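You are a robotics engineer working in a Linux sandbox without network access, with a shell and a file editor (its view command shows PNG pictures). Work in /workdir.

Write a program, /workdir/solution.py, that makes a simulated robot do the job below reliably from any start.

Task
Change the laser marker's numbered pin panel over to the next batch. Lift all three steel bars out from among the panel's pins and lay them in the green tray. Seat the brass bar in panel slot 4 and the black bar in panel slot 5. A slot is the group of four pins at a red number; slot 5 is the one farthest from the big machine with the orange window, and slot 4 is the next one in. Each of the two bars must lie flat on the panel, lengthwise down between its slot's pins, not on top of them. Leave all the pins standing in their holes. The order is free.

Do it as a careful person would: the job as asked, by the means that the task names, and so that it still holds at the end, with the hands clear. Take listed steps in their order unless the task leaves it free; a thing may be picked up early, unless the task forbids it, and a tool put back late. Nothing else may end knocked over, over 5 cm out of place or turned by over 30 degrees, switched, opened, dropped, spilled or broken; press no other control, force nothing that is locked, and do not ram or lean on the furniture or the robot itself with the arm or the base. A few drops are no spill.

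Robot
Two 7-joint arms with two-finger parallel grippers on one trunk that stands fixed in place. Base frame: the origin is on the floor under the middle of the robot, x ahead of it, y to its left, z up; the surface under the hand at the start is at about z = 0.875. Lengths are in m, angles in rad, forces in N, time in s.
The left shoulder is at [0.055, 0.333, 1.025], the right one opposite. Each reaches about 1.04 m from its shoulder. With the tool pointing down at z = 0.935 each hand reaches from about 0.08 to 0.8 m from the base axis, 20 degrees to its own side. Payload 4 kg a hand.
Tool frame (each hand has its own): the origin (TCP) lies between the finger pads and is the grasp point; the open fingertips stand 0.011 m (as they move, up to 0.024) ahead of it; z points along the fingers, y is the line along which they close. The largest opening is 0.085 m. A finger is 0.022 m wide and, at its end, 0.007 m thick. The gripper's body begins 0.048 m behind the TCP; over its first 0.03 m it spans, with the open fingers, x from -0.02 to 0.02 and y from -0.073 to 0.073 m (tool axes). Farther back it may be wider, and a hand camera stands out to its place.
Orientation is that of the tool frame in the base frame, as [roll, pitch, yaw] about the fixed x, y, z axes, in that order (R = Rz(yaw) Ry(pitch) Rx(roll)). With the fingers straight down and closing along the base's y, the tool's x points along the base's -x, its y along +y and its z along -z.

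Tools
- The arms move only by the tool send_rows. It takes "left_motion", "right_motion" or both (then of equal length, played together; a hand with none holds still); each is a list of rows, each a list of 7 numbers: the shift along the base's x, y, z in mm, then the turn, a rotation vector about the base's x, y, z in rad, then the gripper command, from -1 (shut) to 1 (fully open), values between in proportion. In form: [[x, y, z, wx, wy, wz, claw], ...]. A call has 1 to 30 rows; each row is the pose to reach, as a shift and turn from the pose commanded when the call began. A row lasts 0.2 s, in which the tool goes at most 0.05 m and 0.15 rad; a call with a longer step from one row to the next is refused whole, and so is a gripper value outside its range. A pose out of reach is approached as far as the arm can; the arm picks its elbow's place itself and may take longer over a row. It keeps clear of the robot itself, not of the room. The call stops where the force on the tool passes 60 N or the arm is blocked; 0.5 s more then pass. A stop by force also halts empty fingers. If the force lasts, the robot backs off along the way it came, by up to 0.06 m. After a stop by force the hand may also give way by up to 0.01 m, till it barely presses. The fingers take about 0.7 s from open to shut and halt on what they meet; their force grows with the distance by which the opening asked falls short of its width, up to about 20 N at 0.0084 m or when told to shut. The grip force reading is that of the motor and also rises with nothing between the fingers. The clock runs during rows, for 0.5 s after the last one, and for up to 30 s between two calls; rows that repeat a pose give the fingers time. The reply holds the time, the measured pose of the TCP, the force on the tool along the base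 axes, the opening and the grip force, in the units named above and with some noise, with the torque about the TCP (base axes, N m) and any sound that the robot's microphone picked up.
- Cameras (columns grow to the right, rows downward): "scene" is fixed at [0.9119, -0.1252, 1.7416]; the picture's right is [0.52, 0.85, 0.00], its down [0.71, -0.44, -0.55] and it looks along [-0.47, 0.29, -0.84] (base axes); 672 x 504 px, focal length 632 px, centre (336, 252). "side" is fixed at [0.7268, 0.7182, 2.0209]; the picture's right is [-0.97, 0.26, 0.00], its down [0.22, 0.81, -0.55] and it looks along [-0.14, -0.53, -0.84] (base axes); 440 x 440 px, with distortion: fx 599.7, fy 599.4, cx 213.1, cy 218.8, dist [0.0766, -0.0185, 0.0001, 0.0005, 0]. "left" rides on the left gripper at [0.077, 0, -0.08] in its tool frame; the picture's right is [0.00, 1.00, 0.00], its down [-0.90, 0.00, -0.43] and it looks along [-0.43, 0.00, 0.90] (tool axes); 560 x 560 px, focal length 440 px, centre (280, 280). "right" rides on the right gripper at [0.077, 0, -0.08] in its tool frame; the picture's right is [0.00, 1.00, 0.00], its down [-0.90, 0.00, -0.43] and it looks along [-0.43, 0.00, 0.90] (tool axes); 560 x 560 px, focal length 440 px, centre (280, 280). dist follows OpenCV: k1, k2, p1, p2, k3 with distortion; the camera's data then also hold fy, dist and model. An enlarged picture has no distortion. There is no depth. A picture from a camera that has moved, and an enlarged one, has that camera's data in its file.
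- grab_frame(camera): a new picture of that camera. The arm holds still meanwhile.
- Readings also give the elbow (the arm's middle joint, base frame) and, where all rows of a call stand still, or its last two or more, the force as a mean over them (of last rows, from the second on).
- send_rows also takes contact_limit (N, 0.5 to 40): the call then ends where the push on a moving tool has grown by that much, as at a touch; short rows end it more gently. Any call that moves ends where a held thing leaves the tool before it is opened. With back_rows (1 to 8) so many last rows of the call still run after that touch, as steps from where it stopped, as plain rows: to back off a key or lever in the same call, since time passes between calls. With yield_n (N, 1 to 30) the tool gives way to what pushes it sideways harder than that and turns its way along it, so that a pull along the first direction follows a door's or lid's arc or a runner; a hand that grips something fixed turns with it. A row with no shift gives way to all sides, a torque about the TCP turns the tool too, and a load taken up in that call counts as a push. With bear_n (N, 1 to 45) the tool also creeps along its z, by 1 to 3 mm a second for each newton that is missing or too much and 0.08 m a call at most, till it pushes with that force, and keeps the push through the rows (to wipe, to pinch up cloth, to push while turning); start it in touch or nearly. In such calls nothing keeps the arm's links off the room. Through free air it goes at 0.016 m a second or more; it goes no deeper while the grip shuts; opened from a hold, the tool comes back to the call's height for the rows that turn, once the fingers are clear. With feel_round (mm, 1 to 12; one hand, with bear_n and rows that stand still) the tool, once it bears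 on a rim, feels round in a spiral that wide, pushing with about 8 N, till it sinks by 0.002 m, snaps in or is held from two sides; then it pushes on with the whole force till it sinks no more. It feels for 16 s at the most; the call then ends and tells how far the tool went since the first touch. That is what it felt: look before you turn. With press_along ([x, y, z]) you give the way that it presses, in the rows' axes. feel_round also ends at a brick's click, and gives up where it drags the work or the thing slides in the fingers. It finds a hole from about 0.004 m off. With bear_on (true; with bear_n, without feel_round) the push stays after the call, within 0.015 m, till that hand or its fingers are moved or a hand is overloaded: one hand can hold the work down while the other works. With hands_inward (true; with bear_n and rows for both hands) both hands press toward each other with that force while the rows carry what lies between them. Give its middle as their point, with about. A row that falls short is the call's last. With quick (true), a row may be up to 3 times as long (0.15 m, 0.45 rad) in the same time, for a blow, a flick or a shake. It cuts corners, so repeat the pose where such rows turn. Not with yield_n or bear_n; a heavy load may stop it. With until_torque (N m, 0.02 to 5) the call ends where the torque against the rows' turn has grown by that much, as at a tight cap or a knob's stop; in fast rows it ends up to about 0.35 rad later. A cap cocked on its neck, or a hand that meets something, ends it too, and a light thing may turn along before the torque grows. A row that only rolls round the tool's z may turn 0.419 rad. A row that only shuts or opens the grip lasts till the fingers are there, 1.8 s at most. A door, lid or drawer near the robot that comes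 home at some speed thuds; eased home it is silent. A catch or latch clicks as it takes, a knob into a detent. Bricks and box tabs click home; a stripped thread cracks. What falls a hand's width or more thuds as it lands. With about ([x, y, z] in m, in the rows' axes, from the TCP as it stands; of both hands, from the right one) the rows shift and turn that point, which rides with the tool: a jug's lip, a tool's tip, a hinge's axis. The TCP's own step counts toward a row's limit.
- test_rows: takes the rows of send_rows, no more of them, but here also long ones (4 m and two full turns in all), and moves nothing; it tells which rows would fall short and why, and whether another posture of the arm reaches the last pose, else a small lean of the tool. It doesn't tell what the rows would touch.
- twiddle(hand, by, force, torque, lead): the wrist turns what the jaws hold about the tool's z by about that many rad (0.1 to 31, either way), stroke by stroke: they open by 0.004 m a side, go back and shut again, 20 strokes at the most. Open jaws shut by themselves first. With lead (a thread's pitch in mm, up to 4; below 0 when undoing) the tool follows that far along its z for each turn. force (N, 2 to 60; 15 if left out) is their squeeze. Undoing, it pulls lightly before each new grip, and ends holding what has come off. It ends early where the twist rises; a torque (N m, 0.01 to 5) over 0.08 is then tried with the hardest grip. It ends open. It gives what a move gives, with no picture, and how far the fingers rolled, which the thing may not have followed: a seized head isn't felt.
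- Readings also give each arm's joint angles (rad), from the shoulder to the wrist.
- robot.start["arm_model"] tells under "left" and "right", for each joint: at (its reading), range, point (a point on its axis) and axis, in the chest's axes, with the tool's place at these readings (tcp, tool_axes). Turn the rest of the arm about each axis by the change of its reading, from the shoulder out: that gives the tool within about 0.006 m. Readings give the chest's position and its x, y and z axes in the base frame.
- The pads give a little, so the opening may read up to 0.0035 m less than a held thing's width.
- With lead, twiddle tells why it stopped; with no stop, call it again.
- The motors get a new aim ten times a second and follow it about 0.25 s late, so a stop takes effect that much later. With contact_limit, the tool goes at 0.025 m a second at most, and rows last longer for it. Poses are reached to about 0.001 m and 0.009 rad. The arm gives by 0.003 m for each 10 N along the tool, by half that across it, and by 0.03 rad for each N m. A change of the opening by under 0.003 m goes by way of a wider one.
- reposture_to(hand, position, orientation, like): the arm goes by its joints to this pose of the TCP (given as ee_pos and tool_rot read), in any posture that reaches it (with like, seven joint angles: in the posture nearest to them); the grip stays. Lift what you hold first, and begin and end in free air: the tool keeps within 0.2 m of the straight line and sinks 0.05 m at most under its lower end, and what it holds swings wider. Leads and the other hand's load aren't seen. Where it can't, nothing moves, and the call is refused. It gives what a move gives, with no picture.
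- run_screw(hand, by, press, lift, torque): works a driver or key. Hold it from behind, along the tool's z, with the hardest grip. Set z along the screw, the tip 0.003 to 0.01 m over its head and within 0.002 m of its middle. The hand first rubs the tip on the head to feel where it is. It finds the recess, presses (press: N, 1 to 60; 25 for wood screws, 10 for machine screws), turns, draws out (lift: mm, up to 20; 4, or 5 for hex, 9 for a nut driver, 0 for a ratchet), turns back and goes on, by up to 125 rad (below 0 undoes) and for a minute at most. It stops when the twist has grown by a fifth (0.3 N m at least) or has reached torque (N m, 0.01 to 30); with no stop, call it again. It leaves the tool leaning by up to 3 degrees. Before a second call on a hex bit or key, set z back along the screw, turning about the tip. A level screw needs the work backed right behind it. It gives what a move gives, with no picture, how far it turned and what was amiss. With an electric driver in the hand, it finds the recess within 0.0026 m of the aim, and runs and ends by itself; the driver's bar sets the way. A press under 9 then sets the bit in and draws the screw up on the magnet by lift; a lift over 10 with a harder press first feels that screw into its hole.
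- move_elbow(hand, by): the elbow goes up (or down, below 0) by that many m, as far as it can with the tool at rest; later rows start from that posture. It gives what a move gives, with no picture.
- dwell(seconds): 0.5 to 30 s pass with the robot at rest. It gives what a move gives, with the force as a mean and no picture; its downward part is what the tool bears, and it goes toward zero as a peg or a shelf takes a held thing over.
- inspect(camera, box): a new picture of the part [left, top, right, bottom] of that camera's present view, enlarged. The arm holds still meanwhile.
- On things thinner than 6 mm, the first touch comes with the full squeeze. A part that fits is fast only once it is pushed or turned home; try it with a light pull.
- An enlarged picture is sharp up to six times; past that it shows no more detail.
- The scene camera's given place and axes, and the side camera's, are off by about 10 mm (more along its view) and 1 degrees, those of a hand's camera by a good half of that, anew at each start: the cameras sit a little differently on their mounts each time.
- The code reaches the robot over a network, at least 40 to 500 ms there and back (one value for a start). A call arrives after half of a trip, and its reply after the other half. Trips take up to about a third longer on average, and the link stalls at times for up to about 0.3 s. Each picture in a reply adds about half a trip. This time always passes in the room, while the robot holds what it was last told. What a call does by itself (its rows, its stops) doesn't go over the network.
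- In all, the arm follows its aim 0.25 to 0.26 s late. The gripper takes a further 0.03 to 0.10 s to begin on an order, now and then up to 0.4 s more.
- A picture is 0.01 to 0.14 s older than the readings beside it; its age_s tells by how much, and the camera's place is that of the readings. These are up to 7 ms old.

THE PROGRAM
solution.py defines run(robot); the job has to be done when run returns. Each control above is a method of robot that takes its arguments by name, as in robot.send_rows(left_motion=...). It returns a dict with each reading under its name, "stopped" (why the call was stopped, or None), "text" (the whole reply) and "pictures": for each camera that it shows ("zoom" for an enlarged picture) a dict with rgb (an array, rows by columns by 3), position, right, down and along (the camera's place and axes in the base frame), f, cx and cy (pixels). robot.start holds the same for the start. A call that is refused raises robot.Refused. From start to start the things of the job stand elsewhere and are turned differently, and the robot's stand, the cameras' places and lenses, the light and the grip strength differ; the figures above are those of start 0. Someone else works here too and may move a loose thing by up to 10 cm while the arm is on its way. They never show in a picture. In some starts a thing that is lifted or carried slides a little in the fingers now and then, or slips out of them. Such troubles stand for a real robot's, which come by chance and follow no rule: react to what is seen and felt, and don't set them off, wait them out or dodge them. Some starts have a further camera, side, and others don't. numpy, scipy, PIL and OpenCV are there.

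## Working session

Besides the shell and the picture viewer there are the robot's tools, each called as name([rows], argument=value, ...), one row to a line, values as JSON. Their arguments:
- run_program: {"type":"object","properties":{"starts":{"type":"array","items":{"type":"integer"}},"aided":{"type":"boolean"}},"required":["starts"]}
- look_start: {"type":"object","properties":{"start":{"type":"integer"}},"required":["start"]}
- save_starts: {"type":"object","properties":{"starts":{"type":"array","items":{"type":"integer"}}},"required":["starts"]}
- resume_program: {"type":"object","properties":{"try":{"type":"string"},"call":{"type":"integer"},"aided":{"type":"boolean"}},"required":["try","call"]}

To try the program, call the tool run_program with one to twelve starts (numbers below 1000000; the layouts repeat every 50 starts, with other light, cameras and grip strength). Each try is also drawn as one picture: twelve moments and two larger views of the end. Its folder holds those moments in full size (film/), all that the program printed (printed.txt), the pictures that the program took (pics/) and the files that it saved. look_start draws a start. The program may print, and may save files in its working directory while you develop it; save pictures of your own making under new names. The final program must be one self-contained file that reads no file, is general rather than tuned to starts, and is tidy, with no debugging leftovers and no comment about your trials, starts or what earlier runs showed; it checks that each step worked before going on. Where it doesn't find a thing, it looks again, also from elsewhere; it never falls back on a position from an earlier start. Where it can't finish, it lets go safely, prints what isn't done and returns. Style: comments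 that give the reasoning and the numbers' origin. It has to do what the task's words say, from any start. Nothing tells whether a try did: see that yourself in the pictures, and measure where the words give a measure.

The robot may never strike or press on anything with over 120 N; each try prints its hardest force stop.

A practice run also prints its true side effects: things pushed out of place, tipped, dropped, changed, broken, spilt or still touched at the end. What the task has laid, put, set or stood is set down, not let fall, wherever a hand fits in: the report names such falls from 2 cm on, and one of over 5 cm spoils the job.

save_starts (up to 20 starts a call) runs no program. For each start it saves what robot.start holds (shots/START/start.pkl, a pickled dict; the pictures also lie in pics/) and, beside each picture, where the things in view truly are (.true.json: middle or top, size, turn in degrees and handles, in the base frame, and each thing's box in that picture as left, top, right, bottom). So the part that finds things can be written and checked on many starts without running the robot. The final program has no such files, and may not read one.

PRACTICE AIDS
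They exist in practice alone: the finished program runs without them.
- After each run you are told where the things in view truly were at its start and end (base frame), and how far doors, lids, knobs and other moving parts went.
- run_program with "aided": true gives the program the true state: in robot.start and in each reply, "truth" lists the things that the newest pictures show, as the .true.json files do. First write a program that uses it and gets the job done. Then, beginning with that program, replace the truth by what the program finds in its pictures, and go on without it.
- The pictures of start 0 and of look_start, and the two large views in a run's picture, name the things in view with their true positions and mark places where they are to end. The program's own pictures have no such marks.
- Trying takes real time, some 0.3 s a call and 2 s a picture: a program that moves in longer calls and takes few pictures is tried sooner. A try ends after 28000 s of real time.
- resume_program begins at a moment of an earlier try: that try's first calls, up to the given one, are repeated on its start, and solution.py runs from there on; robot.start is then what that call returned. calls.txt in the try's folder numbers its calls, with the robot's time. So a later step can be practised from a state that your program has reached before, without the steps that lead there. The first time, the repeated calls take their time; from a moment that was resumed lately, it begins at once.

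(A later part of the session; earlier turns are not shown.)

```bash
cd /workdir && ls && cat build.sh && grep -E "^# (choose_plan|draw_free|.*RAISED)" runs/016_start6/trace.txt | cut -c1-220 | head -60
```

```text
build.sh
dev
lib.py
m1.png
m2.png
pics
runs
shots
solution.py
src
start0
summ.py
#!/bin/bash
# build.sh [dev]: join the parts; with dev, append the logging wrapper
cd /workdir; cat src/[0-9]*.py > lib.py
if [ "$1" = lib ]; then exit; fi
cp lib.py solution.py
if [ -n "$1" ]; then cat dev/wrap.py >> solution.py; fi
if [ -n "$2" ]; then cat $2 >> solution.py; fi
# choose_plan [steelF([0.7252, 0.1794, 0.9623],45.0)r0.41] -> [G(t0 a0 l46 o0.028) F([0.4477, -0.1177, 0.8803],462.0) True]
# choose_plan [steelF([0.7726, 0.1264, 0.9623],45.0)r0.40] -> [G(t0 a0 l46 o0.028) F([0.441, -0.1237, 0.8803],462.0) True]
# choose_plan [steelF([0.8228, 0.0762, 0.9623],45.0)r0.41] -> [G(t0 a0 l46 o0.028) F([0.4477, -0.1177, 0.8803],462.0) True]
# choose_plan [steelF([0.4268, -0.0454, 0.8803],125.0)r0.51] -> None
# choose_plan [brassF([0.5088, 0.014, 0.8773],45.0)r0.53] -> [G(t0 a0 l46 o0.028) F([0.7227, 0.1777, 0.9623],45.0) True]
# choose_plan [steelF([0.4268, -0.0454, 0.8803],125.0)r0.51] -> None
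# choose_plan [blackF([0.5668, -0.0553, 0.8773],145.0)r0.51] -> [G(t180 a0 l46 o0.028) F([0.6721, 0.2283, 0.9623],-135.0) True]
# choose_plan [steelF([0.4268, -0.0454, 0.8803],125.0)r0.51] -> None
# choose_plan [steelF([0.3271, -0.0163, 0.8773],45.0)r0.20] -> [G(t90 a0 l25 o0.078) F([0.3908, -0.068, 0.8803],282.0) True]
# pick RAISED Setback('the bar or the tray is no longer where it was')
# choose_plan [steelF([0.4268, -0.0454, 0.8803],125.0)r0.47] -> None
# choose_plan [steelF([0.6863, 0.1335, 0.9623],170.0)r0.19] -> [G(t180 a0 l50 o0.018) F([0.3975, -0.0619, 0.8803],282.0) True]
# choose_plan [steelF([0.4268, -0.0454, 0.8803],130.0)r0.38] -> None
# choose_plan [steelF([0.547, 0.0069, 0.8773],45.0)r0.32] -> [G(t0 a0 l46 o0.028) F([0.3875, -0.0508, 0.8803],462.0) True]
# choose_plan [steelF([0.4268, -0.0454, 0.8803],130.0)r0.38] -> None
# choose_plan [steelF([0.4275, -0.0446, 0.8803],130.0)r0.37] -> None
# draw_free [steelF([0.4275, -0.0446, 0.8803],130.0)r0.37] -> False
# choose_plan [steelF([0.4268, -0.0454, 0.8803],125.0)r0.37] -> None
# draw_free [steelF([0.4268, -0.0454, 0.8803],125.0)r0.37] -> False
# choose_plan [steelF([0.4268, -0.0454, 0.8803],130.0)r0.37] -> None
# draw_free [steelF([0.4268, -0.0454, 0.8803],130.0)r0.37] -> False
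```

```bash
cd /workdir && ./build.sh && wc solution.py && sed -n 1,420p solution.py
```

```text
 1406  8480 68554 solution.py
"""Change the laser marker's pin panel over to the next batch.

The right hand's camera finds the panel by its holes and red numbers, which also calibrates
that camera, and then the tray and the five bars. Each bar is taken by its sides, carried low
and set down by touch: steel in the tray, brass in slot 4, black in slot 5. Every step is
checked. After one that failed, and at the end, the whole station is surveyed anew.
"""
import itertools
from typing import NamedTuple

import cv2
import numpy as np
from scipy.optimize import least_squares
from scipy.spatial.transform import Rotation

UP = np.array([0.0, 0.0, 1.0])
DEG = np.pi / 180

# The hand, in tool axes.
TIP = 0.0247                                # nearly shut fingertips, found by touch
CORNER = np.array([-0.011, 0.0, TIP])       # their lowest corner when the hand leans
CAMERA = np.array([0.077, 0.0, -0.08])
CAMERA_LEAN = np.arcsin(0.43)               # at this lean the camera looks straight down
WIDEST = 0.085

# The right arm, from the robot's arm model.
SHOULDER = np.array([0.06, -0.33, 1.025])
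WRIST = 0.3095                              # from the wrist joint to the TCP
STRETCH = (0.33, 0.728)                     # shoulder to wrist; the links add up to 0.735
HEADINGS = (-55 * DEG, 140 * DEG)           # well within the last joint's range

# The parts, as measured in calibrated pictures.
BAR_LENGTH, BAR_WIDTH, BAR_THICKNESS = 0.070, 0.013, 0.006
BAR_AREA = (-BAR_LENGTH / 2, BAR_LENGTH / 2, -BAR_WIDTH / 2, BAR_WIDTH / 2)
TRAY_AREA = (-0.095, 0.095, -0.050, 0.050)
TRAY_HEIGHT, TRAY_WALL = 0.012, 0.004       # the floor is as thick as the wall

# The station's shape, measured the same way, in the panel's frame: the origin is on the
# panel in the middle of slot 3, x runs along the slots away from their red numbers, and
# y points to slot 5. Where the station stands is found anew in every run.
SLOT_PITCH = 0.07155
SLOTS = {n: np.array([0.0, (n - 3) * SLOT_PITCH, 0.0]) for n in range(1, 6)}
PINS = np.array([slot + [x, y, 0] for slot in SLOTS.values()
                 for x in (-0.0262, 0.0262) for y in (-0.0107, 0.0107)])
PIN_RADIUS, PIN_HEIGHT = 0.003, 0.009
HOLES = np.array([slot + [x, y, 0] for slot in SLOTS.values()
                  for x in (-0.1358, -0.0817) for y in (-0.0107, 0.0107)])
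SCREWS = np.array([[-0.1448, -0.1098, 0], [-0.1448, -0.0015, 0], [-0.1448, 0.1068, 0],
                   [0.0328, -0.1098, 0], [0.0328, 0.1068, 0]])
NUMBERS = np.array([slot + [-0.0587, -0.0014, 0] for slot in SLOTS.values()])
PANEL_AREA, PANEL_CORNER = (-0.171, 0.062, -0.178, 0.175), 0.030
PANEL_HEIGHT = 0.087                        # above the table
TABLE_AREA = (-0.515, 0.070, -0.228, 0.220)
PLATE = 0.002                               # the thickness of the round plate on the table
KNOB, KNOB_RADIUS = np.array([-0.379, -0.142, 0.004 - PANEL_HEIGHT]), 0.018
MACHINE_Y = -0.36                           # beyond its low ledge the machine rises
TABLE_Z = 0.875                             # from the task; only a first guess

# The job.
COUNTS = {"steel": 3, "brass": 1, "black": 1}
GOAL_SLOTS = {"brass": 4, "black": 5}
TRAVEL = 0.032                              # over panel or table; clears pins, knob and bars
HOVER = 0.025                               # over a floor; clears a bar on its narrow side
TOUCH = 3.0                                 # N; three times the force sensor's noise


# ---------------------------------------------------------------- geometry

def ahead(heading):
    """The level unit vector of a heading."""
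    return np.array([np.cos(heading), np.sin(heading), 0.0])


def wrap(angle, period=2 * np.pi):
    return (angle + period / 2) % period - period / 2


def at_height(point, z):
    return np.array([point[0], point[1], z])


def level_distance(a, b):
    return float(np.hypot(a[0] - b[0], a[1] - b[1]))


def inside(points, area, margin=0.0):
    """Whether points lie in area = (x min, x max, y min, y max), shrunk by margin."""
    x, y = points[..., 0], points[..., 1]
    return ((x > area[0] + margin) & (x < area[1] - margin)
            & (y > area[2] + margin) & (y < area[3] - margin))


def outline(area, heights, spacing, radius=0.0):
    """Points round an area with corners of that radius, once at each height."""
    x0, x1, y0, y1 = np.add(area, [radius, -radius, radius, -radius])
    corners = np.array([[x1, y1], [x0, y1], [x0, y0], [x1, y0]])
    ring = []
    for k, corner in enumerate(corners):
        turns = np.linspace(k, k + 1, int(2 * radius / spacing) + 2) * np.pi / 2
        arc = corner + radius * np.column_stack([np.cos(turns), np.sin(turns)])
        side = corners[(k + 1) % 4] - corner
        steps = np.linspace(0, 1, int(np.linalg.norm(side) / spacing) + 2)
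        ring += [arc, arc[-1] + steps[:, None] * side]
    ring = np.vstack(ring)
    return np.vstack([np.column_stack([ring, np.full(len(ring), z)]) for z in heights])


def box_corners(box):
    """The eight corners of box = (x min, x max, y min, y max, z min, z max)."""
    return np.array(list(itertools.product(*np.reshape(box, (3, 2)))))


class Frame:
    """A level frame in the base frame: x along its heading, z up."""

    def __init__(self, origin, heading):
        self.origin = np.array(origin, float)
        self.heading = float(heading)
        self.axes = np.column_stack([ahead(heading), ahead(heading + np.pi / 2), UP])

    def to_base(self, points):
        return np.asarray(points, float) @ self.axes.T + self.origin

    def to_local(self, points):
        return (np.asarray(points, float) - self.origin) @ self.axes

    def moved(self, shift, turn=0.0):
        """The frame shifted along its own axes, then turned."""
        return Frame(self.to_base(shift), self.heading + turn)

    def lines_up(self, other, distance, turn):
        """Whether two bars on these frames would lie alike, either end first."""
        return (level_distance(self.origin, other.origin) < distance
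                and abs(wrap(self.heading - other.heading, np.pi)) < turn)


def tip_reach(opening):
    """How far the fingertips stand ahead of the TCP. They swing on links of 57.5 mm,
    which gives the data sheet's 11 mm when open and TIP when nearly shut."""
    link = 0.0575
    return TIP - link + np.sqrt(link ** 2 - (opening / 2 - 0.0057) ** 2)


def hand_boxes(opening):
    """The hand as boxes in tool axes, for y >= 0 (it is symmetric). Fingers and body
    follow the data sheet; the rest is measured in side views of the hand."""
    half, tip = opening / 2, tip_reach(opening)
    return np.array([
        [-0.011, 0.011, half, half + 0.007, tip - 0.008, tip],             # fingertip
        [-0.011, 0.011, half, half + 0.013, tip - 0.038, tip - 0.008],     # finger
        [-0.014, 0.014, half, half + 0.020, tip - 0.046, tip - 0.038],     # its root
        [-0.016, 0.016, half, half + 0.036, tip - 0.068, tip - 0.046],     # its links
        [-0.020, 0.020, 0.0, 0.065 + 0.1 * opening, -0.090, -0.048],       # body
        [-0.046, 0.046, 0.0, 0.046, -0.320, -0.075],                       # wrist
        [-0.062, -0.030, 0.0, 0.022, -0.110, -0.068],                      # plug housing
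        [0.040, 0.112, 0.0, 0.022, -0.122, -0.070],                        # camera
        [0.040, 0.098, 0.0, 0.048, -0.182, -0.138]])                       # wrist sensor


class Pose(NamedTuple):
    """A pose of the hand. The fingers close level and at right angles to the heading;
    they lean from straight down towards the heading, with the camera on the upper side.
    point is where their lowest corners meet when they are shut."""
    point: np.ndarray
    heading: float
    lean: float

    @property
    def axes(self):
        forward = ahead(self.heading)
        x = np.cos(self.lean) * forward + np.sin(self.lean) * UP
        z = np.sin(self.lean) * forward - np.cos(self.lean) * UP
        return np.column_stack([x, ahead(self.heading - np.pi / 2), z])

    @property
    def tcp(self):
        return self.point - self.axes @ CORNER

    def shifted(self, shift):
        return self._replace(point=self.point + shift)

    def at(self, z):
        return self._replace(point=at_height(self.point, z))

    def towards(self, other, share):
        return Pose(*(a + share * (b - a) for a, b in zip(self, other)))


def camera_pose(place, heading, lean):
    """The pose that puts the hand camera at a place."""
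    axes = Pose(place, heading, lean).axes
    return Pose(place + axes @ (CORNER - CAMERA), heading, lean)


# ---------------------------------------------------------------- pictures

class View:
    """A picture from the hand camera. mount is how the camera really sits against its
    given place: a shift and a rotation vector, both in the camera's axes."""

    def __init__(self, picture, opening, mount):
        self.rgb = np.asarray(picture["rgb"], np.float32)
        self.focal = picture["f"]
        self.centre = np.array([picture["cx"], picture["cy"]]) - 0.5    # as pixel indices
        self.given_place = np.array(picture["position"], float)
        self.given_axes = np.column_stack([picture[k] for k in ("right", "down", "along")])
        self.set_mount(mount)
        self.free = np.ones(self.rgb.shape[:2], np.float32)     # 0 where something is in the way
        sin, cos = np.sin(CAMERA_LEAN), np.cos(CAMERA_LEAN)
        camera_in_tool = np.array([[0, -cos, -sin], [1, 0, 0], [0, -sin, cos]])
        for finger, side in itertools.product(hand_boxes(opening)[:4], (1, -1)):
            corners = (box_corners(finger) * [1, side, 1] - CAMERA) @ camera_in_tool
            self.hide(self.given_place + corners @ self.given_axes.T)

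    def set_mount(self, mount):
        self.place = self.given_place + self.given_axes @ mount[:3]
        self.axes = self.given_axes @ Rotation.from_rotvec(mount[3:]).as_matrix()

    def project(self, points):
        seen = (points - self.place) @ self.axes
        return seen[..., :2] / np.maximum(seen[..., 2:], 1e-3) * self.focal + self.centre

    def on_level(self, pixels, z):
        """Where the rays through these pixels meet the height z."""
        flat = (np.reshape(pixels, (-1, 2)) - self.centre) / self.focal
        rays = np.column_stack([flat, np.ones(len(flat))]) @ self.axes.T
        return self.place + rays * (z - self.place[2]) / np.minimum(rays[:, 2:], -1e-3)

    def hide(self, corners):
        """Leave out what a body with these corners covers, and 5 px round it."""
        if np.all((corners - self.place) @ self.axes[:, 2] > 0.02):
            hull = cv2.convexHull(self.project(corners).astype(np.int32))
            cv2.fillConvexPoly(self.free, hull, 0)
            cv2.polylines(self.free, [hull], True, 0, 10)

    def from_above(self, image, frame, area, scale):
        """An image of this view redrawn on a frame's level, as if seen from straight
        above: columns along x, rows along y, scale metres a pixel."""
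        size = [int(round((area[k + 1] - area[k]) / scale)) + 1 for k in (0, 2)]
        first = frame.to_base([area[0], area[2], 0]) - self.place
        seen = self.axes.T @ np.column_stack([frame.axes[:, :2] * scale, first])
        lens = np.array([[self.focal, 0, self.centre[0]], [0, self.focal, self.centre[1]],
                         [0, 0, 1]])
        return cv2.warpPerspective(image, lens @ seen, size,
                                   flags=cv2.INTER_LINEAR | cv2.WARP_INVERSE_MAP)

    def shows(self, points):
        """Which of the points are in the picture and not behind a finger."""
        column, row = np.round(self.project(points)).astype(int).T
        rows, columns = self.free.shape
        within = (column >= 4) & (column < columns - 4) & (row >= 4) & (row < rows - 4)
        return within & (self.free[row % rows, column % columns] > 0)


# ---------------------------------------------------------------- finding the panel

def dark_spots(view):
    """The centres of small round dark spots, in pixels. The panel's empty holes stay
    under 0.3 of their surroundings' brightness in any light, unlike its shiny pins."""
    grey = view.rgb.mean(axis=2)
    wider_than_a_hole = cv2.getStructuringElement(cv2.MORPH_ELLIPSE, (31, 31))
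    ground = cv2.morphologyEx(cv2.GaussianBlur(grey, (0, 0), 1), cv2.MORPH_CLOSE,
                              wider_than_a_hole)
    ratio = grey / np.maximum(ground, 1)
    count, labels, stats, _ = cv2.connectedComponentsWithStats((ratio < 0.6).astype(np.uint8))
    spots = []
    for label in range(1, count):
        # A 6 mm hole is 4 to 25 px across from 0.6 to 0.1 m, and a disc fills 0.79 of its box.
        x, y, width, height, size = stats[label]
        if not 8 <= size <= 500 or max(width, height) > 1.7 * min(width, height):
            continue
        if size < 0.6 * width * height or min(x, y) < 3:
            continue
        window = np.s_[y - 2:y + height + 2, x - 2:x + width + 2]
        if ratio[window].shape != (height + 4, width + 4) or view.free[window].min() < 1:
            continue
        # Weighting the blurred rim by its darkness gives the centre to about 0.1 px.
        blob = cv2.dilate((labels[window] == label).astype(np.uint8), np.ones((3, 3), np.uint8))
        weight = np.clip((0.8 - ratio[window]) / 0.4, 0, 1) * blob
        rows, columns = np.mgrid[window]
        spots.append([np.average(columns, weights=weight), np.average(rows, weights=weight)])
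    return np.reshape(spots, (-1, 2))


def red_discs(view):
    """The centres of red patches, in pixels. Glare pales the numbers' discs to pink, so
    redness counts from 0.12 above the picture's own colour cast."""
    red, green, _ = cv2.GaussianBlur(view.rgb, (0, 0), 1).transpose(2, 0, 1)
    redness = (red - green) / (red + 10)
    mask = (redness > np.median(redness) + 0.12).astype(np.uint8)
    contours, _ = cv2.findContours(mask, cv2.RETR_EXTERNAL, cv2.CHAIN_APPROX_NONE)
    circles = [cv2.minEnclosingCircle(c)[0] for c in contours if cv2.contourArea(c) > 100]
    return np.reshape(circles, (-1, 2))


def nearest(points, others):
    """For each point the index of the nearest of the others, and how far off that is."""
    if len(others) == 0:
        return np.zeros(len(points), int), np.full(len(points), np.inf)
    distances = np.linalg.norm(points[:, None, :2] - others[None, :, :2], axis=2)
    return distances.argmin(axis=1), distances.min(axis=1)


def match_panel(view, z, expected=None):
    """Lay the panel's pattern over the spots of a view. Returns the panel's frame, the
    holes that were seen and their pixels, or None. The pattern repeats from slot to slot,
    so without an expected frame nearly all of it has to be in view."""
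    pixels = dark_spots(view)
    spots, discs = view.on_level(pixels, z), view.on_level(red_discs(view), z)
    # Any two spots as far apart as a pair of holes may be any such pair. The tolerances
    # allow for a height that is only guessed, and stay well under the pair's 21 mm.
    pair = HOLES[1] - HOLES[0]
    best, best_score = None, 0
    for first, second in itertools.permutations(spots, 2):
        if abs(level_distance(first, second) - pair[1]) > 0.003:
            continue
        heading = np.arctan2(*(second - first)[1::-1]) - np.pi / 2
        for hole in HOLES[::2]:
            frame = Frame(first - Frame([0, 0, 0], heading).to_base(hole), heading)
            if expected is not None and (level_distance(frame.origin, expected.origin) > 0.03
                                         or abs(wrap(heading - expected.heading)) > 10 * DEG):
                continue
            score = ((nearest(frame.to_base(np.vstack([HOLES, SCREWS])), spots)[1] < 0.006).sum()
                     + 2 * (nearest(frame.to_base(NUMBERS), discs)[1] < 0.008).sum())
            if score > best_score:
                best, best_score = frame, score
    if best is None:
        return None
    # One pair gives the heading only roughly: refit it to all the holes that matched.
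    for _ in range(2):
        index, distance = nearest(best.to_base(HOLES), spots)
        seen = distance < 0.007
        if seen.sum() < 4:
            return None
        model, found = HOLES[seen], spots[index[seen]]
        as_complex = [(p - p.mean(axis=0)) @ [1, 1j, 0] for p in (model, found)]
        heading = np.angle(np.vdot(*as_complex))
        best = Frame((found - Frame([0, 0, 0], heading).to_base(model)).mean(axis=0), heading)
    # 17 holes can't be had from four slots' worth of the pattern.
    numbers = (nearest(best.to_base(NUMBERS), discs)[1] < 0.008).sum()
    if numbers < 1 or seen.sum() < (17 if expected is None else 4):
        return None
    return best, model, pixels[index[seen]]


def calibrate(sightings, panel):
    """Fit the camera's mount and the panel's frame to (view, holes, pixels) taken from
    different sides. Returns both and the median error in pixels."""
    def errors(values):
        frame = Frame(values[6:9], values[9])
        parts = []
        for view, holes, pixels in sightings:
            view.set_mount(values[:6])
            parts.append((view.project(frame.to_base(holes)) - pixels).ravel())
        # The mount is known to about 6 mm and 0.01 rad: a weak pull keeps the fit sane.
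        return np.concatenate(parts + [values[:6] / 0.02])

    first = np.r_[np.zeros(6), panel.origin, panel.heading]
    values = least_squares(errors, first, loss="soft_l1", f_scale=0.5, x_scale=0.001).x
    return values[:6], Frame(values[6:9], values[9]), np.median(np.abs(errors(values)[:-6]))


def empty_holes(view, places):
    """At which of the places a hole is seen with no pin in it. That is only told from
    within 17 degrees of straight above, since a pin's side may be as dark as a hole."""
    rays = places - view.place
    steep = np.hypot(rays[:, 0], rays[:, 1]) < -np.tan(17 * DEG) * rays[:, 2]
    grey = cv2.GaussianBlur(view.rgb.mean(axis=2), (0, 0), 2)
    column, row = np.clip(np.round(view.project(places)).astype(int), 0, len(grey) - 1).T
    white = np.percentile(grey, 80)         # the panel fills most of the picture
    return steep & view.shows(places) & (grey[row, column] < 0.2 * white)


# ---------------------------------------------------------------- finding bars and tray

# Flat bars in plain view rate 0.3 to 0.5, and those on their narrow side less. Rims, shadows
# and rows of pins reach 0.23 from afar, but stay under 0.2 from close above.
FAINT_RATING, CLOSE_RATING, SURE_RATING = 0.16, 0.20, 0.27
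FREE_TABLE = (TABLE_AREA[0], PANEL_AREA[0] + 0.005, *TABLE_AREA[2:])
TRAY_RANGE = np.add(TABLE_AREA, [-0.08, 0.08, -0.08, 0.08])     # it may overhang the table


class Bar(NamedTuple):
    kind: str           # "steel", "brass" or "black"
    frame: Frame        # under its middle, on what it lies on; x runs along the bar
    rating: float       # how clearly it was seen, up to 1


def sweep(image, rate, turns):
    """rate(image) rates each pixel as the middle of a thing that lies along the
    rows. Try it at all turns; returns each pixel's best rating and the turn for that."""
    size = np.array(image.shape[1::-1])
    best, best_turn = np.full(size[::-1], -1, np.float32), np.zeros(size[::-1])
    for turn in turns:
        warp = cv2.getRotationMatrix2D(tuple(size / 2), turn / DEG, 1)
        turned_size = (np.abs(warp[:, :2]) @ size).astype(int)
        warp[:, 2] += (turned_size - size) // 2
        rating = rate(cv2.warpAffine(image, warp, tuple(turned_size)))
        rating = cv2.warpAffine(rating, warp, tuple(size),
                                flags=cv2.INTER_LINEAR | cv2.WARP_INVERSE_MAP)
        best_turn[rating > best] = turn
        best = np.maximum(best, rating)
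    return best, best_turn


def pixel_places(image, area, scale):
    """For each pixel of a top view of the area, its place on the level."""
    rows, columns = np.indices(image.shape)
    return np.dstack([area[0] + columns * scale, area[2] + rows * scale, 0 * rows])


def peak(ratings, turns, level, area, scale):
    """The frame on the level that a sweep rated best, and its rating."""
    row, column = np.unravel_index(ratings.argmax(), ratings.shape)
    origin = level.to_base([area[0] + column * scale, area[2] + row * scale, 0])
    return Frame(origin, level.heading + turns[row, column]), float(ratings[row, column])


def fine_detail(view, level, area, scale, masked):
    """A top view of the steps in brightness and colour. Taking a blurred copy off the
```

```bash
cd /workdir && sed -n 420,900p solution.py
```

```text
    """A top view of the steps in brightness and colour. Taking a blurred copy off the
    picture's logarithm removes the light's strength and soft shadows; the 12 that is
    added first keeps the grain of dark parts small."""
    logs = np.log(view.rgb + 12)
    fine = cv2.GaussianBlur(logs, (0, 0), 0.6) - cv2.GaussianBlur(logs, (0, 0), 2.5)
    if masked:
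        fine *= cv2.GaussianBlur(view.free, (0, 0), 1.5)[..., None]
    return cv2.pyrDown(view.from_above(fine, level, area, scale / 2))


def edges_along_rows(detail, run, pixel):
    """How clearly each place lies on an edge along the rows, from 0 to 1. Steel mirrors the
    room and may be darker or lighter than its ground, so only the size of a step counts.
    Averaging over run removes the grain; both run and a camera pixel are in rows."""
    smooth = cv2.blur(detail, (int(run) | 1, 1))
    mean_of_colours = np.full((1, 3), 1 / 3)
    along, across = (cv2.transform(cv2.Sobel(smooth, -1, *order, ksize=1) ** 2, mean_of_colours)
                     for order in ((1, 0), (0, 1)))
    # A change of 1.8 % over two pixels counts half, so that grain stays below; so does a
    # step that runs 14 degrees askew, or that has half the strength of another close by.
    nearby = cv2.dilate(across, np.ones((2 * int(3 * pixel) + 1, 1), np.uint8))
    return across / (across + (0.018 / max(pixel, 1)) ** 2 + 16 * along + nearby / 4)


def sweep_for_bars(view, level, area, scale, turns, masked=True):
    """Rate the places on a level as the middle of a bar's upper face: two long edges that
    end together, and an edge across at the ends. Seen aslant, or lying on its narrow
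    side, a bar shows other widths than its own; lying higher, it looks longer."""
    pixel = (view.place[2] - level.origin[2]) / view.focal / scale

    def window(length, width):
        return int(round(length / scale)) | 1, int(round(width / scale)) | 1

    def mean(image, length, width):
        return cv2.blur(image, window(length, width))

    def either_side(image, distance, axis):
        return [np.roll(image, sign * int(round(distance / scale)), axis) for sign in (1, -1)]

    def rate(detail):
        # The runs are a tenth of a bar's length, and half of its thickness.
        sides = edges_along_rows(detail, 0.007 / scale, pixel)
        ends = edges_along_rows(cv2.transpose(detail), 0.003 / scale, pixel).T
        ends = cv2.GaussianBlur(ends, (0, 0), 0.0007 / scale)
        # Each third of an edge has to show, within 1 mm of its line and best right on it.
        thirds = mean(sides, 0.022, 0)
        loose = cv2.dilate(thirds, np.ones(window(0, 0.002)[::-1], np.uint8))
        thirds = 0.8 * loose + 0.2 * thirds
        edge = np.minimum(thirds, np.minimum(*either_side(thirds, 0.023, 1)))
        # An edge that goes on 15 mm beyond the ends belongs to something longer.
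        edge -= sum(either_side(loose, 0.050, 1)) / 2
        ratings = []
        for widths in ([BAR_THICKNESS], [0.010, BAR_WIDTH, 0.016]):
            # Lying 6 or 12 mm higher, a bar looks 4 or 8 % longer from 0.16 m; that is rarer.
            end = mean(ends, 0, widths[0] - 0.002)
            end = np.max([weight * sum(either_side(end, BAR_LENGTH / 2 * size, 1))
                          for size, weight in ((1, 1), (1.04, 0.8), (1.08, 0.65))], axis=0)
            both = np.max([np.minimum(*either_side(edge, w / 2, 0)) for w in widths], axis=0)
            # Between its edges a bar is plain.
            clutter = mean(sides, 0.060, widths[0] - 0.006)
            ratings.append(np.sqrt(np.maximum(both * end / 2, 0)) - clutter / 2)
        return np.maximum(*ratings)

    return sweep(fine_detail(view, level, area, scale, masked), rate, turns)


def measure_bar(view, expected, masked=True):
    """The frame of the bar within 8 mm and 8 degrees of an expected one, or None."""
    level = expected.moved(BAR_THICKNESS * UP)
    area, scale = (-0.055, 0.055, -0.022, 0.022), 0.00025
    ratings, turns = sweep_for_bars(view, level, area, scale, np.arange(-8, 8.1, 0.5) * DEG, masked)
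    ratings[np.linalg.norm(pixel_places(ratings, area, scale), axis=2) > 0.008] = 0
    frame, rating = peak(ratings, turns, level, area, scale)
    return frame.moved(-BAR_THICKNESS * UP) if rating > CLOSE_RATING else None


def kind_of(view, face):
    """A bar's kind by its upper face, against the white of table and panel, and whether
    that is certain. Brass shows at most 0.7 as much blue as red, unless glare bleaches it.
    Glare lifts black to 0.44 of white; steel falls to 0.46 where it mirrors nothing bright.
    The kind is None for the tray's green."""
    strip = view.from_above(view.rgb, face, (-0.03, 0.03, -0.002, 0.002), 0.001)
    colour = np.median(strip.reshape(-1, 3), axis=0)
    red, green, blue = colour / np.percentile(view.rgb.reshape(-1, 3), 80, axis=0)
    if green > 1.3 * red:
        return None, True
    if blue < 0.8 * red:
        return "brass", True
    return "black" if green < 0.45 else "steel", colour[0] < 250 and not 0.36 < green < 0.5


def find_bars(view, floor, area):
    """The bars that lie in an area of a floor."""
    level, scale = floor.moved(BAR_THICKNESS * UP), 0.001
    border = BAR_LENGTH / 2 + 0.010
    area = np.add(area, [-border, border, -border, border])
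    ratings, turns = sweep_for_bars(view, level, area, scale, np.arange(0, 180, 5) * DEG)
    places = pixel_places(ratings, area, scale)
    ratings[~inside(places, area, border)] = 0
    bars = []
    while ratings.max() > FAINT_RATING:
        face, rating = peak(ratings, turns, level, area, scale)
        ratings[inside(face.to_local(level.to_base(places)), BAR_AREA, -0.004)] = 0
        kind, certain = kind_of(view, face)
        if kind:
            rating = rating if certain else min(rating, SURE_RATING - 0.01)
            bars.append(Bar(kind, face.moved(-BAR_THICKNESS * UP), rating))
    return bars


def likeliest(seen):
    """Each bar once, from its clearest sighting, and no more of a kind than there are."""
    bars = []
    for bar in sorted(seen, key=lambda bar: -bar.rating):
        is_new = not any(bar.frame.lines_up(other.frame, 0.010, 20 * DEG) for other in bars)
        has_room = sum(other.kind == bar.kind for other in bars) < COUNTS[bar.kind]
        if is_new and has_room and bar.rating > FAINT_RATING:
            bars.append(bar)
    return bars


def green_from_above(view, level, area, scale):
    """A top view that is 1 where the tray's green shows, -1 elsewhere, 0 where unseen."""
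    red, green, blue = cv2.split(cv2.GaussianBlur(view.rgb, (0, 0), 1))
    # The tray's green tops its red and blue by about 0.3 of itself; the table's by 0.
    is_green = green - np.maximum(red, blue) > 0.15 * green + 3
    signed = np.where(is_green, view.free, -view.free)
    return view.from_above(signed, level, area, scale)


def find_tray(views, table):
    """The tray's frame on the table, or None. At half the tray's height its outline is
    wider than the tray by the same on all sides, so the middle comes out right."""
    level, scale = table.moved(TRAY_HEIGHT / 2 * UP), 0.002
    green = np.sign(sum(green_from_above(view, level, TRAY_RANGE, scale) for view in views))
    # Bars that lie in the tray hide its green: close gaps of up to 20 mm.
    green[cv2.morphologyEx(green, cv2.MORPH_CLOSE, np.ones((11, 11), np.uint8)) > 0] = 1
    size = tuple(int(2 * TRAY_AREA[k] / scale) | 1 for k in (1, 3))
    ratings, turns = sweep(cv2.GaussianBlur(green, (0, 0), 2),
                           lambda image: cv2.blur(image, size), np.arange(0, 180, 1.5) * DEG)
    frame, rating = peak(ratings, turns, level, TRAY_RANGE, scale)
    # The blur leaves 0.9 for a tray in full view.
    return frame.moved(-TRAY_HEIGHT / 2 * UP) if rating > 0.7 else None


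def tray_has_moved(view, table, tray):
    """Whether over 3 square cm of a view disagree with where the tray should be. The 5 to
    8 mm on either side of its outline don't count: there the rim's height misleads."""
    level, scale = table.moved(TRAY_HEIGHT / 2 * UP), 0.002
    green = green_from_above(view, level, TRAY_RANGE, scale)
    places = tray.to_local(level.to_base(pixel_places(green, TRAY_RANGE, scale)))
    wrong = ((green < -0.5) & inside(places, TRAY_AREA, 0.005)
             | (green > 0.5) & ~inside(places, TRAY_AREA, -0.008))
    return wrong.sum() * scale ** 2 > 3e-4


# ---------------------------------------------------------------- moving

class Setback(Exception):
    """A step did not work. The job goes on from a fresh look at the station."""


def wrist_of(pose):
    return pose.tcp - WRIST * pose.axes[:, 2]


def stretch(pose):
    """How far the right arm's wrist is from its shoulder."""
    return float(np.linalg.norm(wrist_of(pose) - SHOULDER))


def within_reach(pose):
    """The pose, shifted level by as little as puts it in easy reach, well within STRETCH."""
    arm = wrist_of(pose) - SHOULDER
    level = np.hypot(arm[0], arm[1])
    length = np.clip(stretch(pose), STRETCH[0] + 0.04, STRETCH[1] - 0.015)
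    wanted = np.sqrt(max(length ** 2 - arm[2] ** 2, 0.04))
    return pose.shifted(at_height(arm, 0) * (wanted / level - 1))


def path_through(poses, step, turn):
    """Poses on straight lines through the given ones, at most step and turn apart."""
    path = []
    for start, goal in zip(poses, poses[1:]):
        angle = np.hypot(goal.heading - start.heading, goal.lean - start.lean)
        way = np.linalg.norm(goal.point - start.point) + angle * np.linalg.norm(CORNER)
        count = int(max(way / step, angle / turn)) + 1
        path += [start.towards(goal, (k + 1) / count) for k in range(count)]
    return path


class Arm:
    """One arm, with its latest readings."""

    def __init__(self, robot, side):
        self.robot, self.side = robot, side
        self.claw = 1.0
        self.pose = Pose(None, np.pi, 0.0)      # only to count the heading on from
        self._read(robot.start)

    def _read(self, reply):
        self.tcp = np.array(reply[f"{self.side}_ee_pos"])
        self.axes = Rotation.from_euler("xyz", reply[f"{self.side}_tool_rot"]).as_matrix()
        self.opening = reply[f"{self.side}_opening"]
        self.joints = reply[f"{self.side}_joint angles"]
        heading = np.arctan2(self.axes[1, 1], self.axes[0, 1]) + np.pi / 2
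        heading = self.pose.heading + wrap(heading - self.pose.heading)
        lean = np.arctan2(self.axes[:, 2] @ ahead(heading), -self.axes[2, 2])
        self.pose = Pose(self.tcp + self.axes @ CORNER, heading, lean)

    def _rows(self, path):
        rows = [np.r_[(pose.tcp - self.tcp) * 1000,
                      Rotation.from_matrix(pose.axes @ self.axes.T).as_rotvec(), self.claw]
                for pose in path]
        return {f"{self.side}_motion": np.array(rows).tolist()}

    def _send(self, path, **options):
        """Run a path in calls of 24 rows, which turn by under half a turn each. Returns
        why it was stopped, if it was."""
        for k in range(0, len(path), 24):
            reply = self.robot.send_rows(**self._rows(path[k:k + 24]), **options)
            self._read(reply)
            if reply["stopped"] or any("out of reach" in key for key in reply):
                return reply["stopped"] or "out of reach"
        return None

    def can_reach(self, *poses):
        path = path_through([self.pose, *poses], 0.4, 0.6)      # test rows may be long
        reply = self.robot.test_rows(**self._rows(path[:30]))
        return not any("fall short" in key for key in reply)

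    def move(self, *poses, step=0.03):
        """Go through the poses, step metres a row and within the rows' limit of 0.15 rad,
        and come to rest at the last. A long move can end some millimetres off; a short
        one then makes up for it."""
        goal = poses[-1]
        for way in (poses, [goal], [goal]):
            stopped = self._send(path_through([self.pose, *way], step, 0.12) + [goal] * 2)
            if stopped:
                raise Setback(stopped)
            if np.linalg.norm(self.pose.point - goal.point) < 0.003:
                return
        raise Setback("the hand did not get there")

    def lower(self, goal):
        """Go down the vertical through the goal until something is touched, 10 mm below
        the goal at the latest. Returns how far above the goal that was. The arm stops 0.25 s
        late and gives 0.3 mm a newton, so rows of 2 mm add only about 8 N to the touch."""
        way = [goal.at(self.pose.point[2] - 0.001), goal.shifted(-0.010 * UP)]
        stopped = self._send(path_through([self.pose, *way], 0.002, 0.03), contact_limit=TOUCH)
        if stopped is None or "force" not in stopped:
            raise Setback(stopped or "nothing was there to touch")
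        return self.pose.point[2] - goal.point[2]

    def rub(self, shift, force):
        """Slide level by a shift, bearing down on what the fingers touch."""
        path = path_through([self.pose, self.pose.shifted(shift)], 0.002, 0.03)
        self._send(path, bear_n=force, press_along=[0, 0, -1])

    def set_opening(self, opening):
        claw = 2 * opening / WIDEST - 1
        if claw != self.claw:
            self.claw = claw
            self._send([self.pose] * 2)

    def reposture(self, pose, joints):
        """Go to a pose in the posture that is nearest to these joint angles."""
        self._read(self.robot.reposture_to(
            hand=self.side, position=pose.tcp.tolist(), like=joints,
            orientation=Rotation.from_matrix(pose.axes).as_euler("xyz").tolist()))


# ---------------------------------------------------------------- planning

class Grip(NamedTuple):
    """How the hand holds a bar."""
    turn: float         # the hand's heading against the bar's
    along: float        # from the bar's middle to the fingers
    lean: float
    width: float        # of what lies between the fingers
    opening: float      # on the way down and up

    def pose(self, frame):
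        """The pose that holds a bar on this frame, the fingertips level with its underside."""
        heading = HEADINGS[0] + (frame.heading + self.turn - HEADINGS[0]) % (2 * np.pi)
        pose = Pose(frame.to_base([self.along, 0, 0]), heading, self.lean)
        # The pads touch the bar in a triangle; this is how far its middle is from their corner.
        middle = BAR_THICKNESS * (1 / np.tan(self.lean) - np.tan(self.lean)) / 3
        return pose.shifted((TIP - tip_reach(self.width)) * pose.axes[:, 2]
                            - middle * ahead(heading))

    def frame(self, pose):
        """Where the bar is that this pose holds."""
        heading = pose.heading - self.turn
        return Frame(pose.point - self.pose(Frame([0, 0, 0], heading)).point, heading)

    def letting_go(self):
        """The same grip with the fingers just 3.5 mm off the bar on either side."""
        return self._replace(opening=self.width + 0.007)

    def boxes(self):
        """The hand with all the room that its fingers sweep, shutting on a bar's narrow side."""
        boxes = hand_boxes(self.opening)
        boxes[:4, 2] = (self.width - BAR_WIDTH + BAR_THICKNESS) / 2
        return boxes


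# The best grips come first. The slots are only in reach with a lean of about 46 degrees,
# which also lets the fingers' corners in between the pins; less lean helps near the robot.
# A bar whose sides are blocked is taken by its ends.
LEANS = (46 * DEG, 50 * DEG, 25 * DEG, 12 * DEG)
GRIPS = ([Grip(turn, along, lean, BAR_WIDTH, opening)
          for along in (0, 0.008, -0.008, 0.016, -0.016, 0.024, -0.024)
          for opening in (0.028, 0.018) for lean in LEANS for turn in (0, np.pi)]
         + [Grip(turn, 0, lean, BAR_LENGTH, 0.078)
            for lean in LEANS for turn in (np.pi / 2, -np.pi / 2)])
# Round the hand. A move ends about 0.7 mm off, and a tight spot is entered by touch.
AMPLE_ROOM, LEAST_ROOM = 0.004, 0.0015


def fixtures():
    """Points on all that stands fast, in the panel's frame."""
    pin = outline(PIN_RADIUS * np.array([-1, 1, -1, 1]), [0.003, PIN_HEIGHT], 0.004, PIN_RADIUS)
    knob = outline(KNOB_RADIUS * np.array([-1, 1, -1, 1]), [0.004, 0.016], 0.005, KNOB_RADIUS)
    panel = outline(PANEL_AREA, np.arange(0, -PANEL_HEIGHT, -0.016), 0.008, PANEL_CORNER)
    machine = [(x, MACHINE_Y, z) for x in np.arange(-0.9, 0.3, 0.03)
               for z in np.arange(-0.09, 0.4, 0.03)]
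    pins = [np.unique(pin.round(5), axis=0) + place for place in PINS]
    return np.vstack([panel, *pins, knob + KNOB, machine])


def clearance(points, boxes):
    """The least distance from a set of points, or from each of a stack of sets, to boxes
    that are mirrored in y, in the same axes."""
    points = np.where([False, True, False], np.abs(points), points)[..., None, :]
    beyond = np.maximum(np.maximum(boxes[:, ::2] - points, points - boxes[:, 1::2]), 0)
    return np.sqrt((beyond ** 2).sum(axis=-1).min(axis=(-2, -1)))


def in_range(pose):
    """Whether the right arm takes a pose with ease, its wrist well ahead of the trunk."""
    return (pose.heading < HEADINGS[1] and STRETCH[0] < stretch(pose) < STRETCH[1]
            and wrist_of(pose)[0] > 0.22)


def room_at(pose, boxes, obstacles):
    """How near the hand, given as boxes, comes to the obstacles; 0 out of range."""
    if not (in_range(pose) and in_range(pose.shifted(TRAVEL * UP))):
        return 0.0
    return clearance((obstacles - pose.tcp) @ pose.axes, boxes)


def room_for_hand(grip, frame, obstacles):
    return room_at(grip.pose(frame), grip.boxes(), obstacles)


def room_for_bar(frame, obstacles):
    return clearance(frame.to_local(obstacles), np.array([BAR_AREA + (0, 0.02)]))


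def fits(grip, frame, obstacles, margin):
    return (room_for_hand(grip, frame, obstacles) > margin
            and room_for_bar(frame, obstacles) > margin)


def bar_points(frame):
    return frame.to_base(outline(BAR_AREA, [0.002, 0.008], 0.005))


class Station:
    """What is known about the station."""

    def __init__(self, panel):
        self.panel = panel
        self.table = panel.moved(-PANEL_HEIGHT * UP)
        self.fixtures = panel.to_base(fixtures())
        self.tray = None
        self.bars = []
        self.laid = []          # the frames at which bars were set down in their goals

    def slot(self, kind):
        return self.panel.moved(SLOTS[GOAL_SLOTS[kind]])

    def on_panel(self, point):
        return point[2] > self.panel.origin[2] - 0.010

    def in_tray(self, frame, margin=0.0):
        """Whether a bar on this frame is within the tray's rim, by this margin."""
        corners = frame.to_base(box_corners(BAR_AREA + (0, 0)))
        return bool(self.tray and inside(self.tray.to_local(corners), TRAY_AREA, margin).all())

    def move_tray(self, tray):
        """Note the tray's place. If it was moved, what was laid in it has gone along."""
        old = self.tray
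        if old and not old.lines_up(tray, 0.005, 4 * DEG):
            turn = wrap(tray.heading - old.heading, np.pi)
            new = Frame(tray.origin, old.heading + turn)
            self.laid = [Frame(new.to_base(old.to_local(frame.origin)), frame.heading + turn)
                         if self.in_tray(frame) else frame for frame in self.laid]
        self.tray = tray

    def is_done(self, bar):
        """Whether a bar lies where it was laid, as far as a survey's 3 mm and 5 degrees tell.
        One that fell into its goal doesn't count: it may lie askew or on edge."""
        if not any(bar.frame.lines_up(frame, 0.007, 8 * DEG) for frame in self.laid):
            return False
        if bar.kind == "steel":
            return self.in_tray(bar.frame)
        return bar.frame.lines_up(self.slot(bar.kind), 0.006, 5 * DEG)

    def done(self, kind):
        return sum(bar.kind == kind and self.is_done(bar) for bar in self.bars)

    def pending(self):
        """The bars still to be moved, doubtful ones last. Those on the panel come first,
        to clear the slots."""
        def order(bar):
            is_doubtful, is_low = bar.rating < SURE_RATING, not self.on_panel(bar.frame.origin)
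            return is_doubtful, is_low, bar.kind != "steel"

        return sorted((bar for bar in self.bars if not self.is_done(bar)), key=order)

    def forget(self, bar):
        self.bars = [other for other in self.bars if other is not bar]
        self.laid = [frame for frame in self.laid if not frame.lines_up(bar.frame, 0.007, 8 * DEG)]

    def obstacles(self, without=None):
        points = [self.fixtures]
        if self.tray:
            for area in (TRAY_AREA, np.add(TRAY_AREA, TRAY_WALL * np.array([1, -1, 1, -1]))):
                points.append(self.tray.to_base(outline(area, [0.006, TRAY_HEIGHT], 0.005)))
        points += [bar_points(bar.frame) for bar in self.bars if bar is not without]
        return np.vstack(points)

    def raised(self, pose):
        """The pose, lifted to where nothing of the station is in the way."""
        return pose.at(max(pose.point[2], self.panel.origin[2] + TRAVEL))

    def way(self, start, goal, grip=None):
        """The poses that lead from start to above the goal. With a grip a bar is carried,
        and like any loose part it is kept low, so that it has not far to fall."""
        high = [self.raised(start), self.raised(goal)]
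        on_panel = [self.on_panel(pose.point) for pose in (start, goal)]
        if grip is None or all(on_panel):
            return high
        low = self.table.origin[2] + TRAVEL + 0.002
        ways = [[start.at(low), goal.at(low)]]
        if any(on_panel):
            # Change height with the bar's end 25 mm off the panel's edge.
            upper, lower = (start, goal) if on_panel[0] else (goal, start)
            things = self.obstacles()[len(self.fixtures):]

            def cost(step):
                """The way's length, and more where the table under the step isn't bare."""
                length = sum(level_distance(step.point, end.point) for end in (upper, lower))
                bare = nearest(step.point[None], things)[1][0]
                over_tray = self.in_tray(grip.frame(step), -0.04)
                return length + 3 * max(0.06 - bare, 0) + 0.3 * over_tray

            steps = [grip.pose(self.table.moved([PANEL_AREA[0] - 0.060, y, 0], -grip.turn))
                     for y in np.linspace(-0.12, 0.12, 13)]
            ways = [[self.raised(upper), self.raised(step), step.at(low), lower.at(low)]
                    for step in sorted(steps, key=cost)]
            ways = [way if on_panel[0] else way[::-1] for way in ways]
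        return next((way for way in ways if all(
            fits(grip, grip.frame(pose), self.fixtures, 0.008)
            for pose in path_through(way, 0.02, 0.1))), high)


class Planner:
    """Finds grips and places for one bar, with the other things as they lie now."""

    def __init__(self, station, bar):
        self.station, self.bar = station, bar
        self.obstacles = station.obstacles(without=bar)
        self.known_places = {}

    def goal_places(self, grip):
        """The frames in its goal at which this grip can set the bar down, best first."""
        grip = grip.letting_go()
        if grip not in self.known_places:
```

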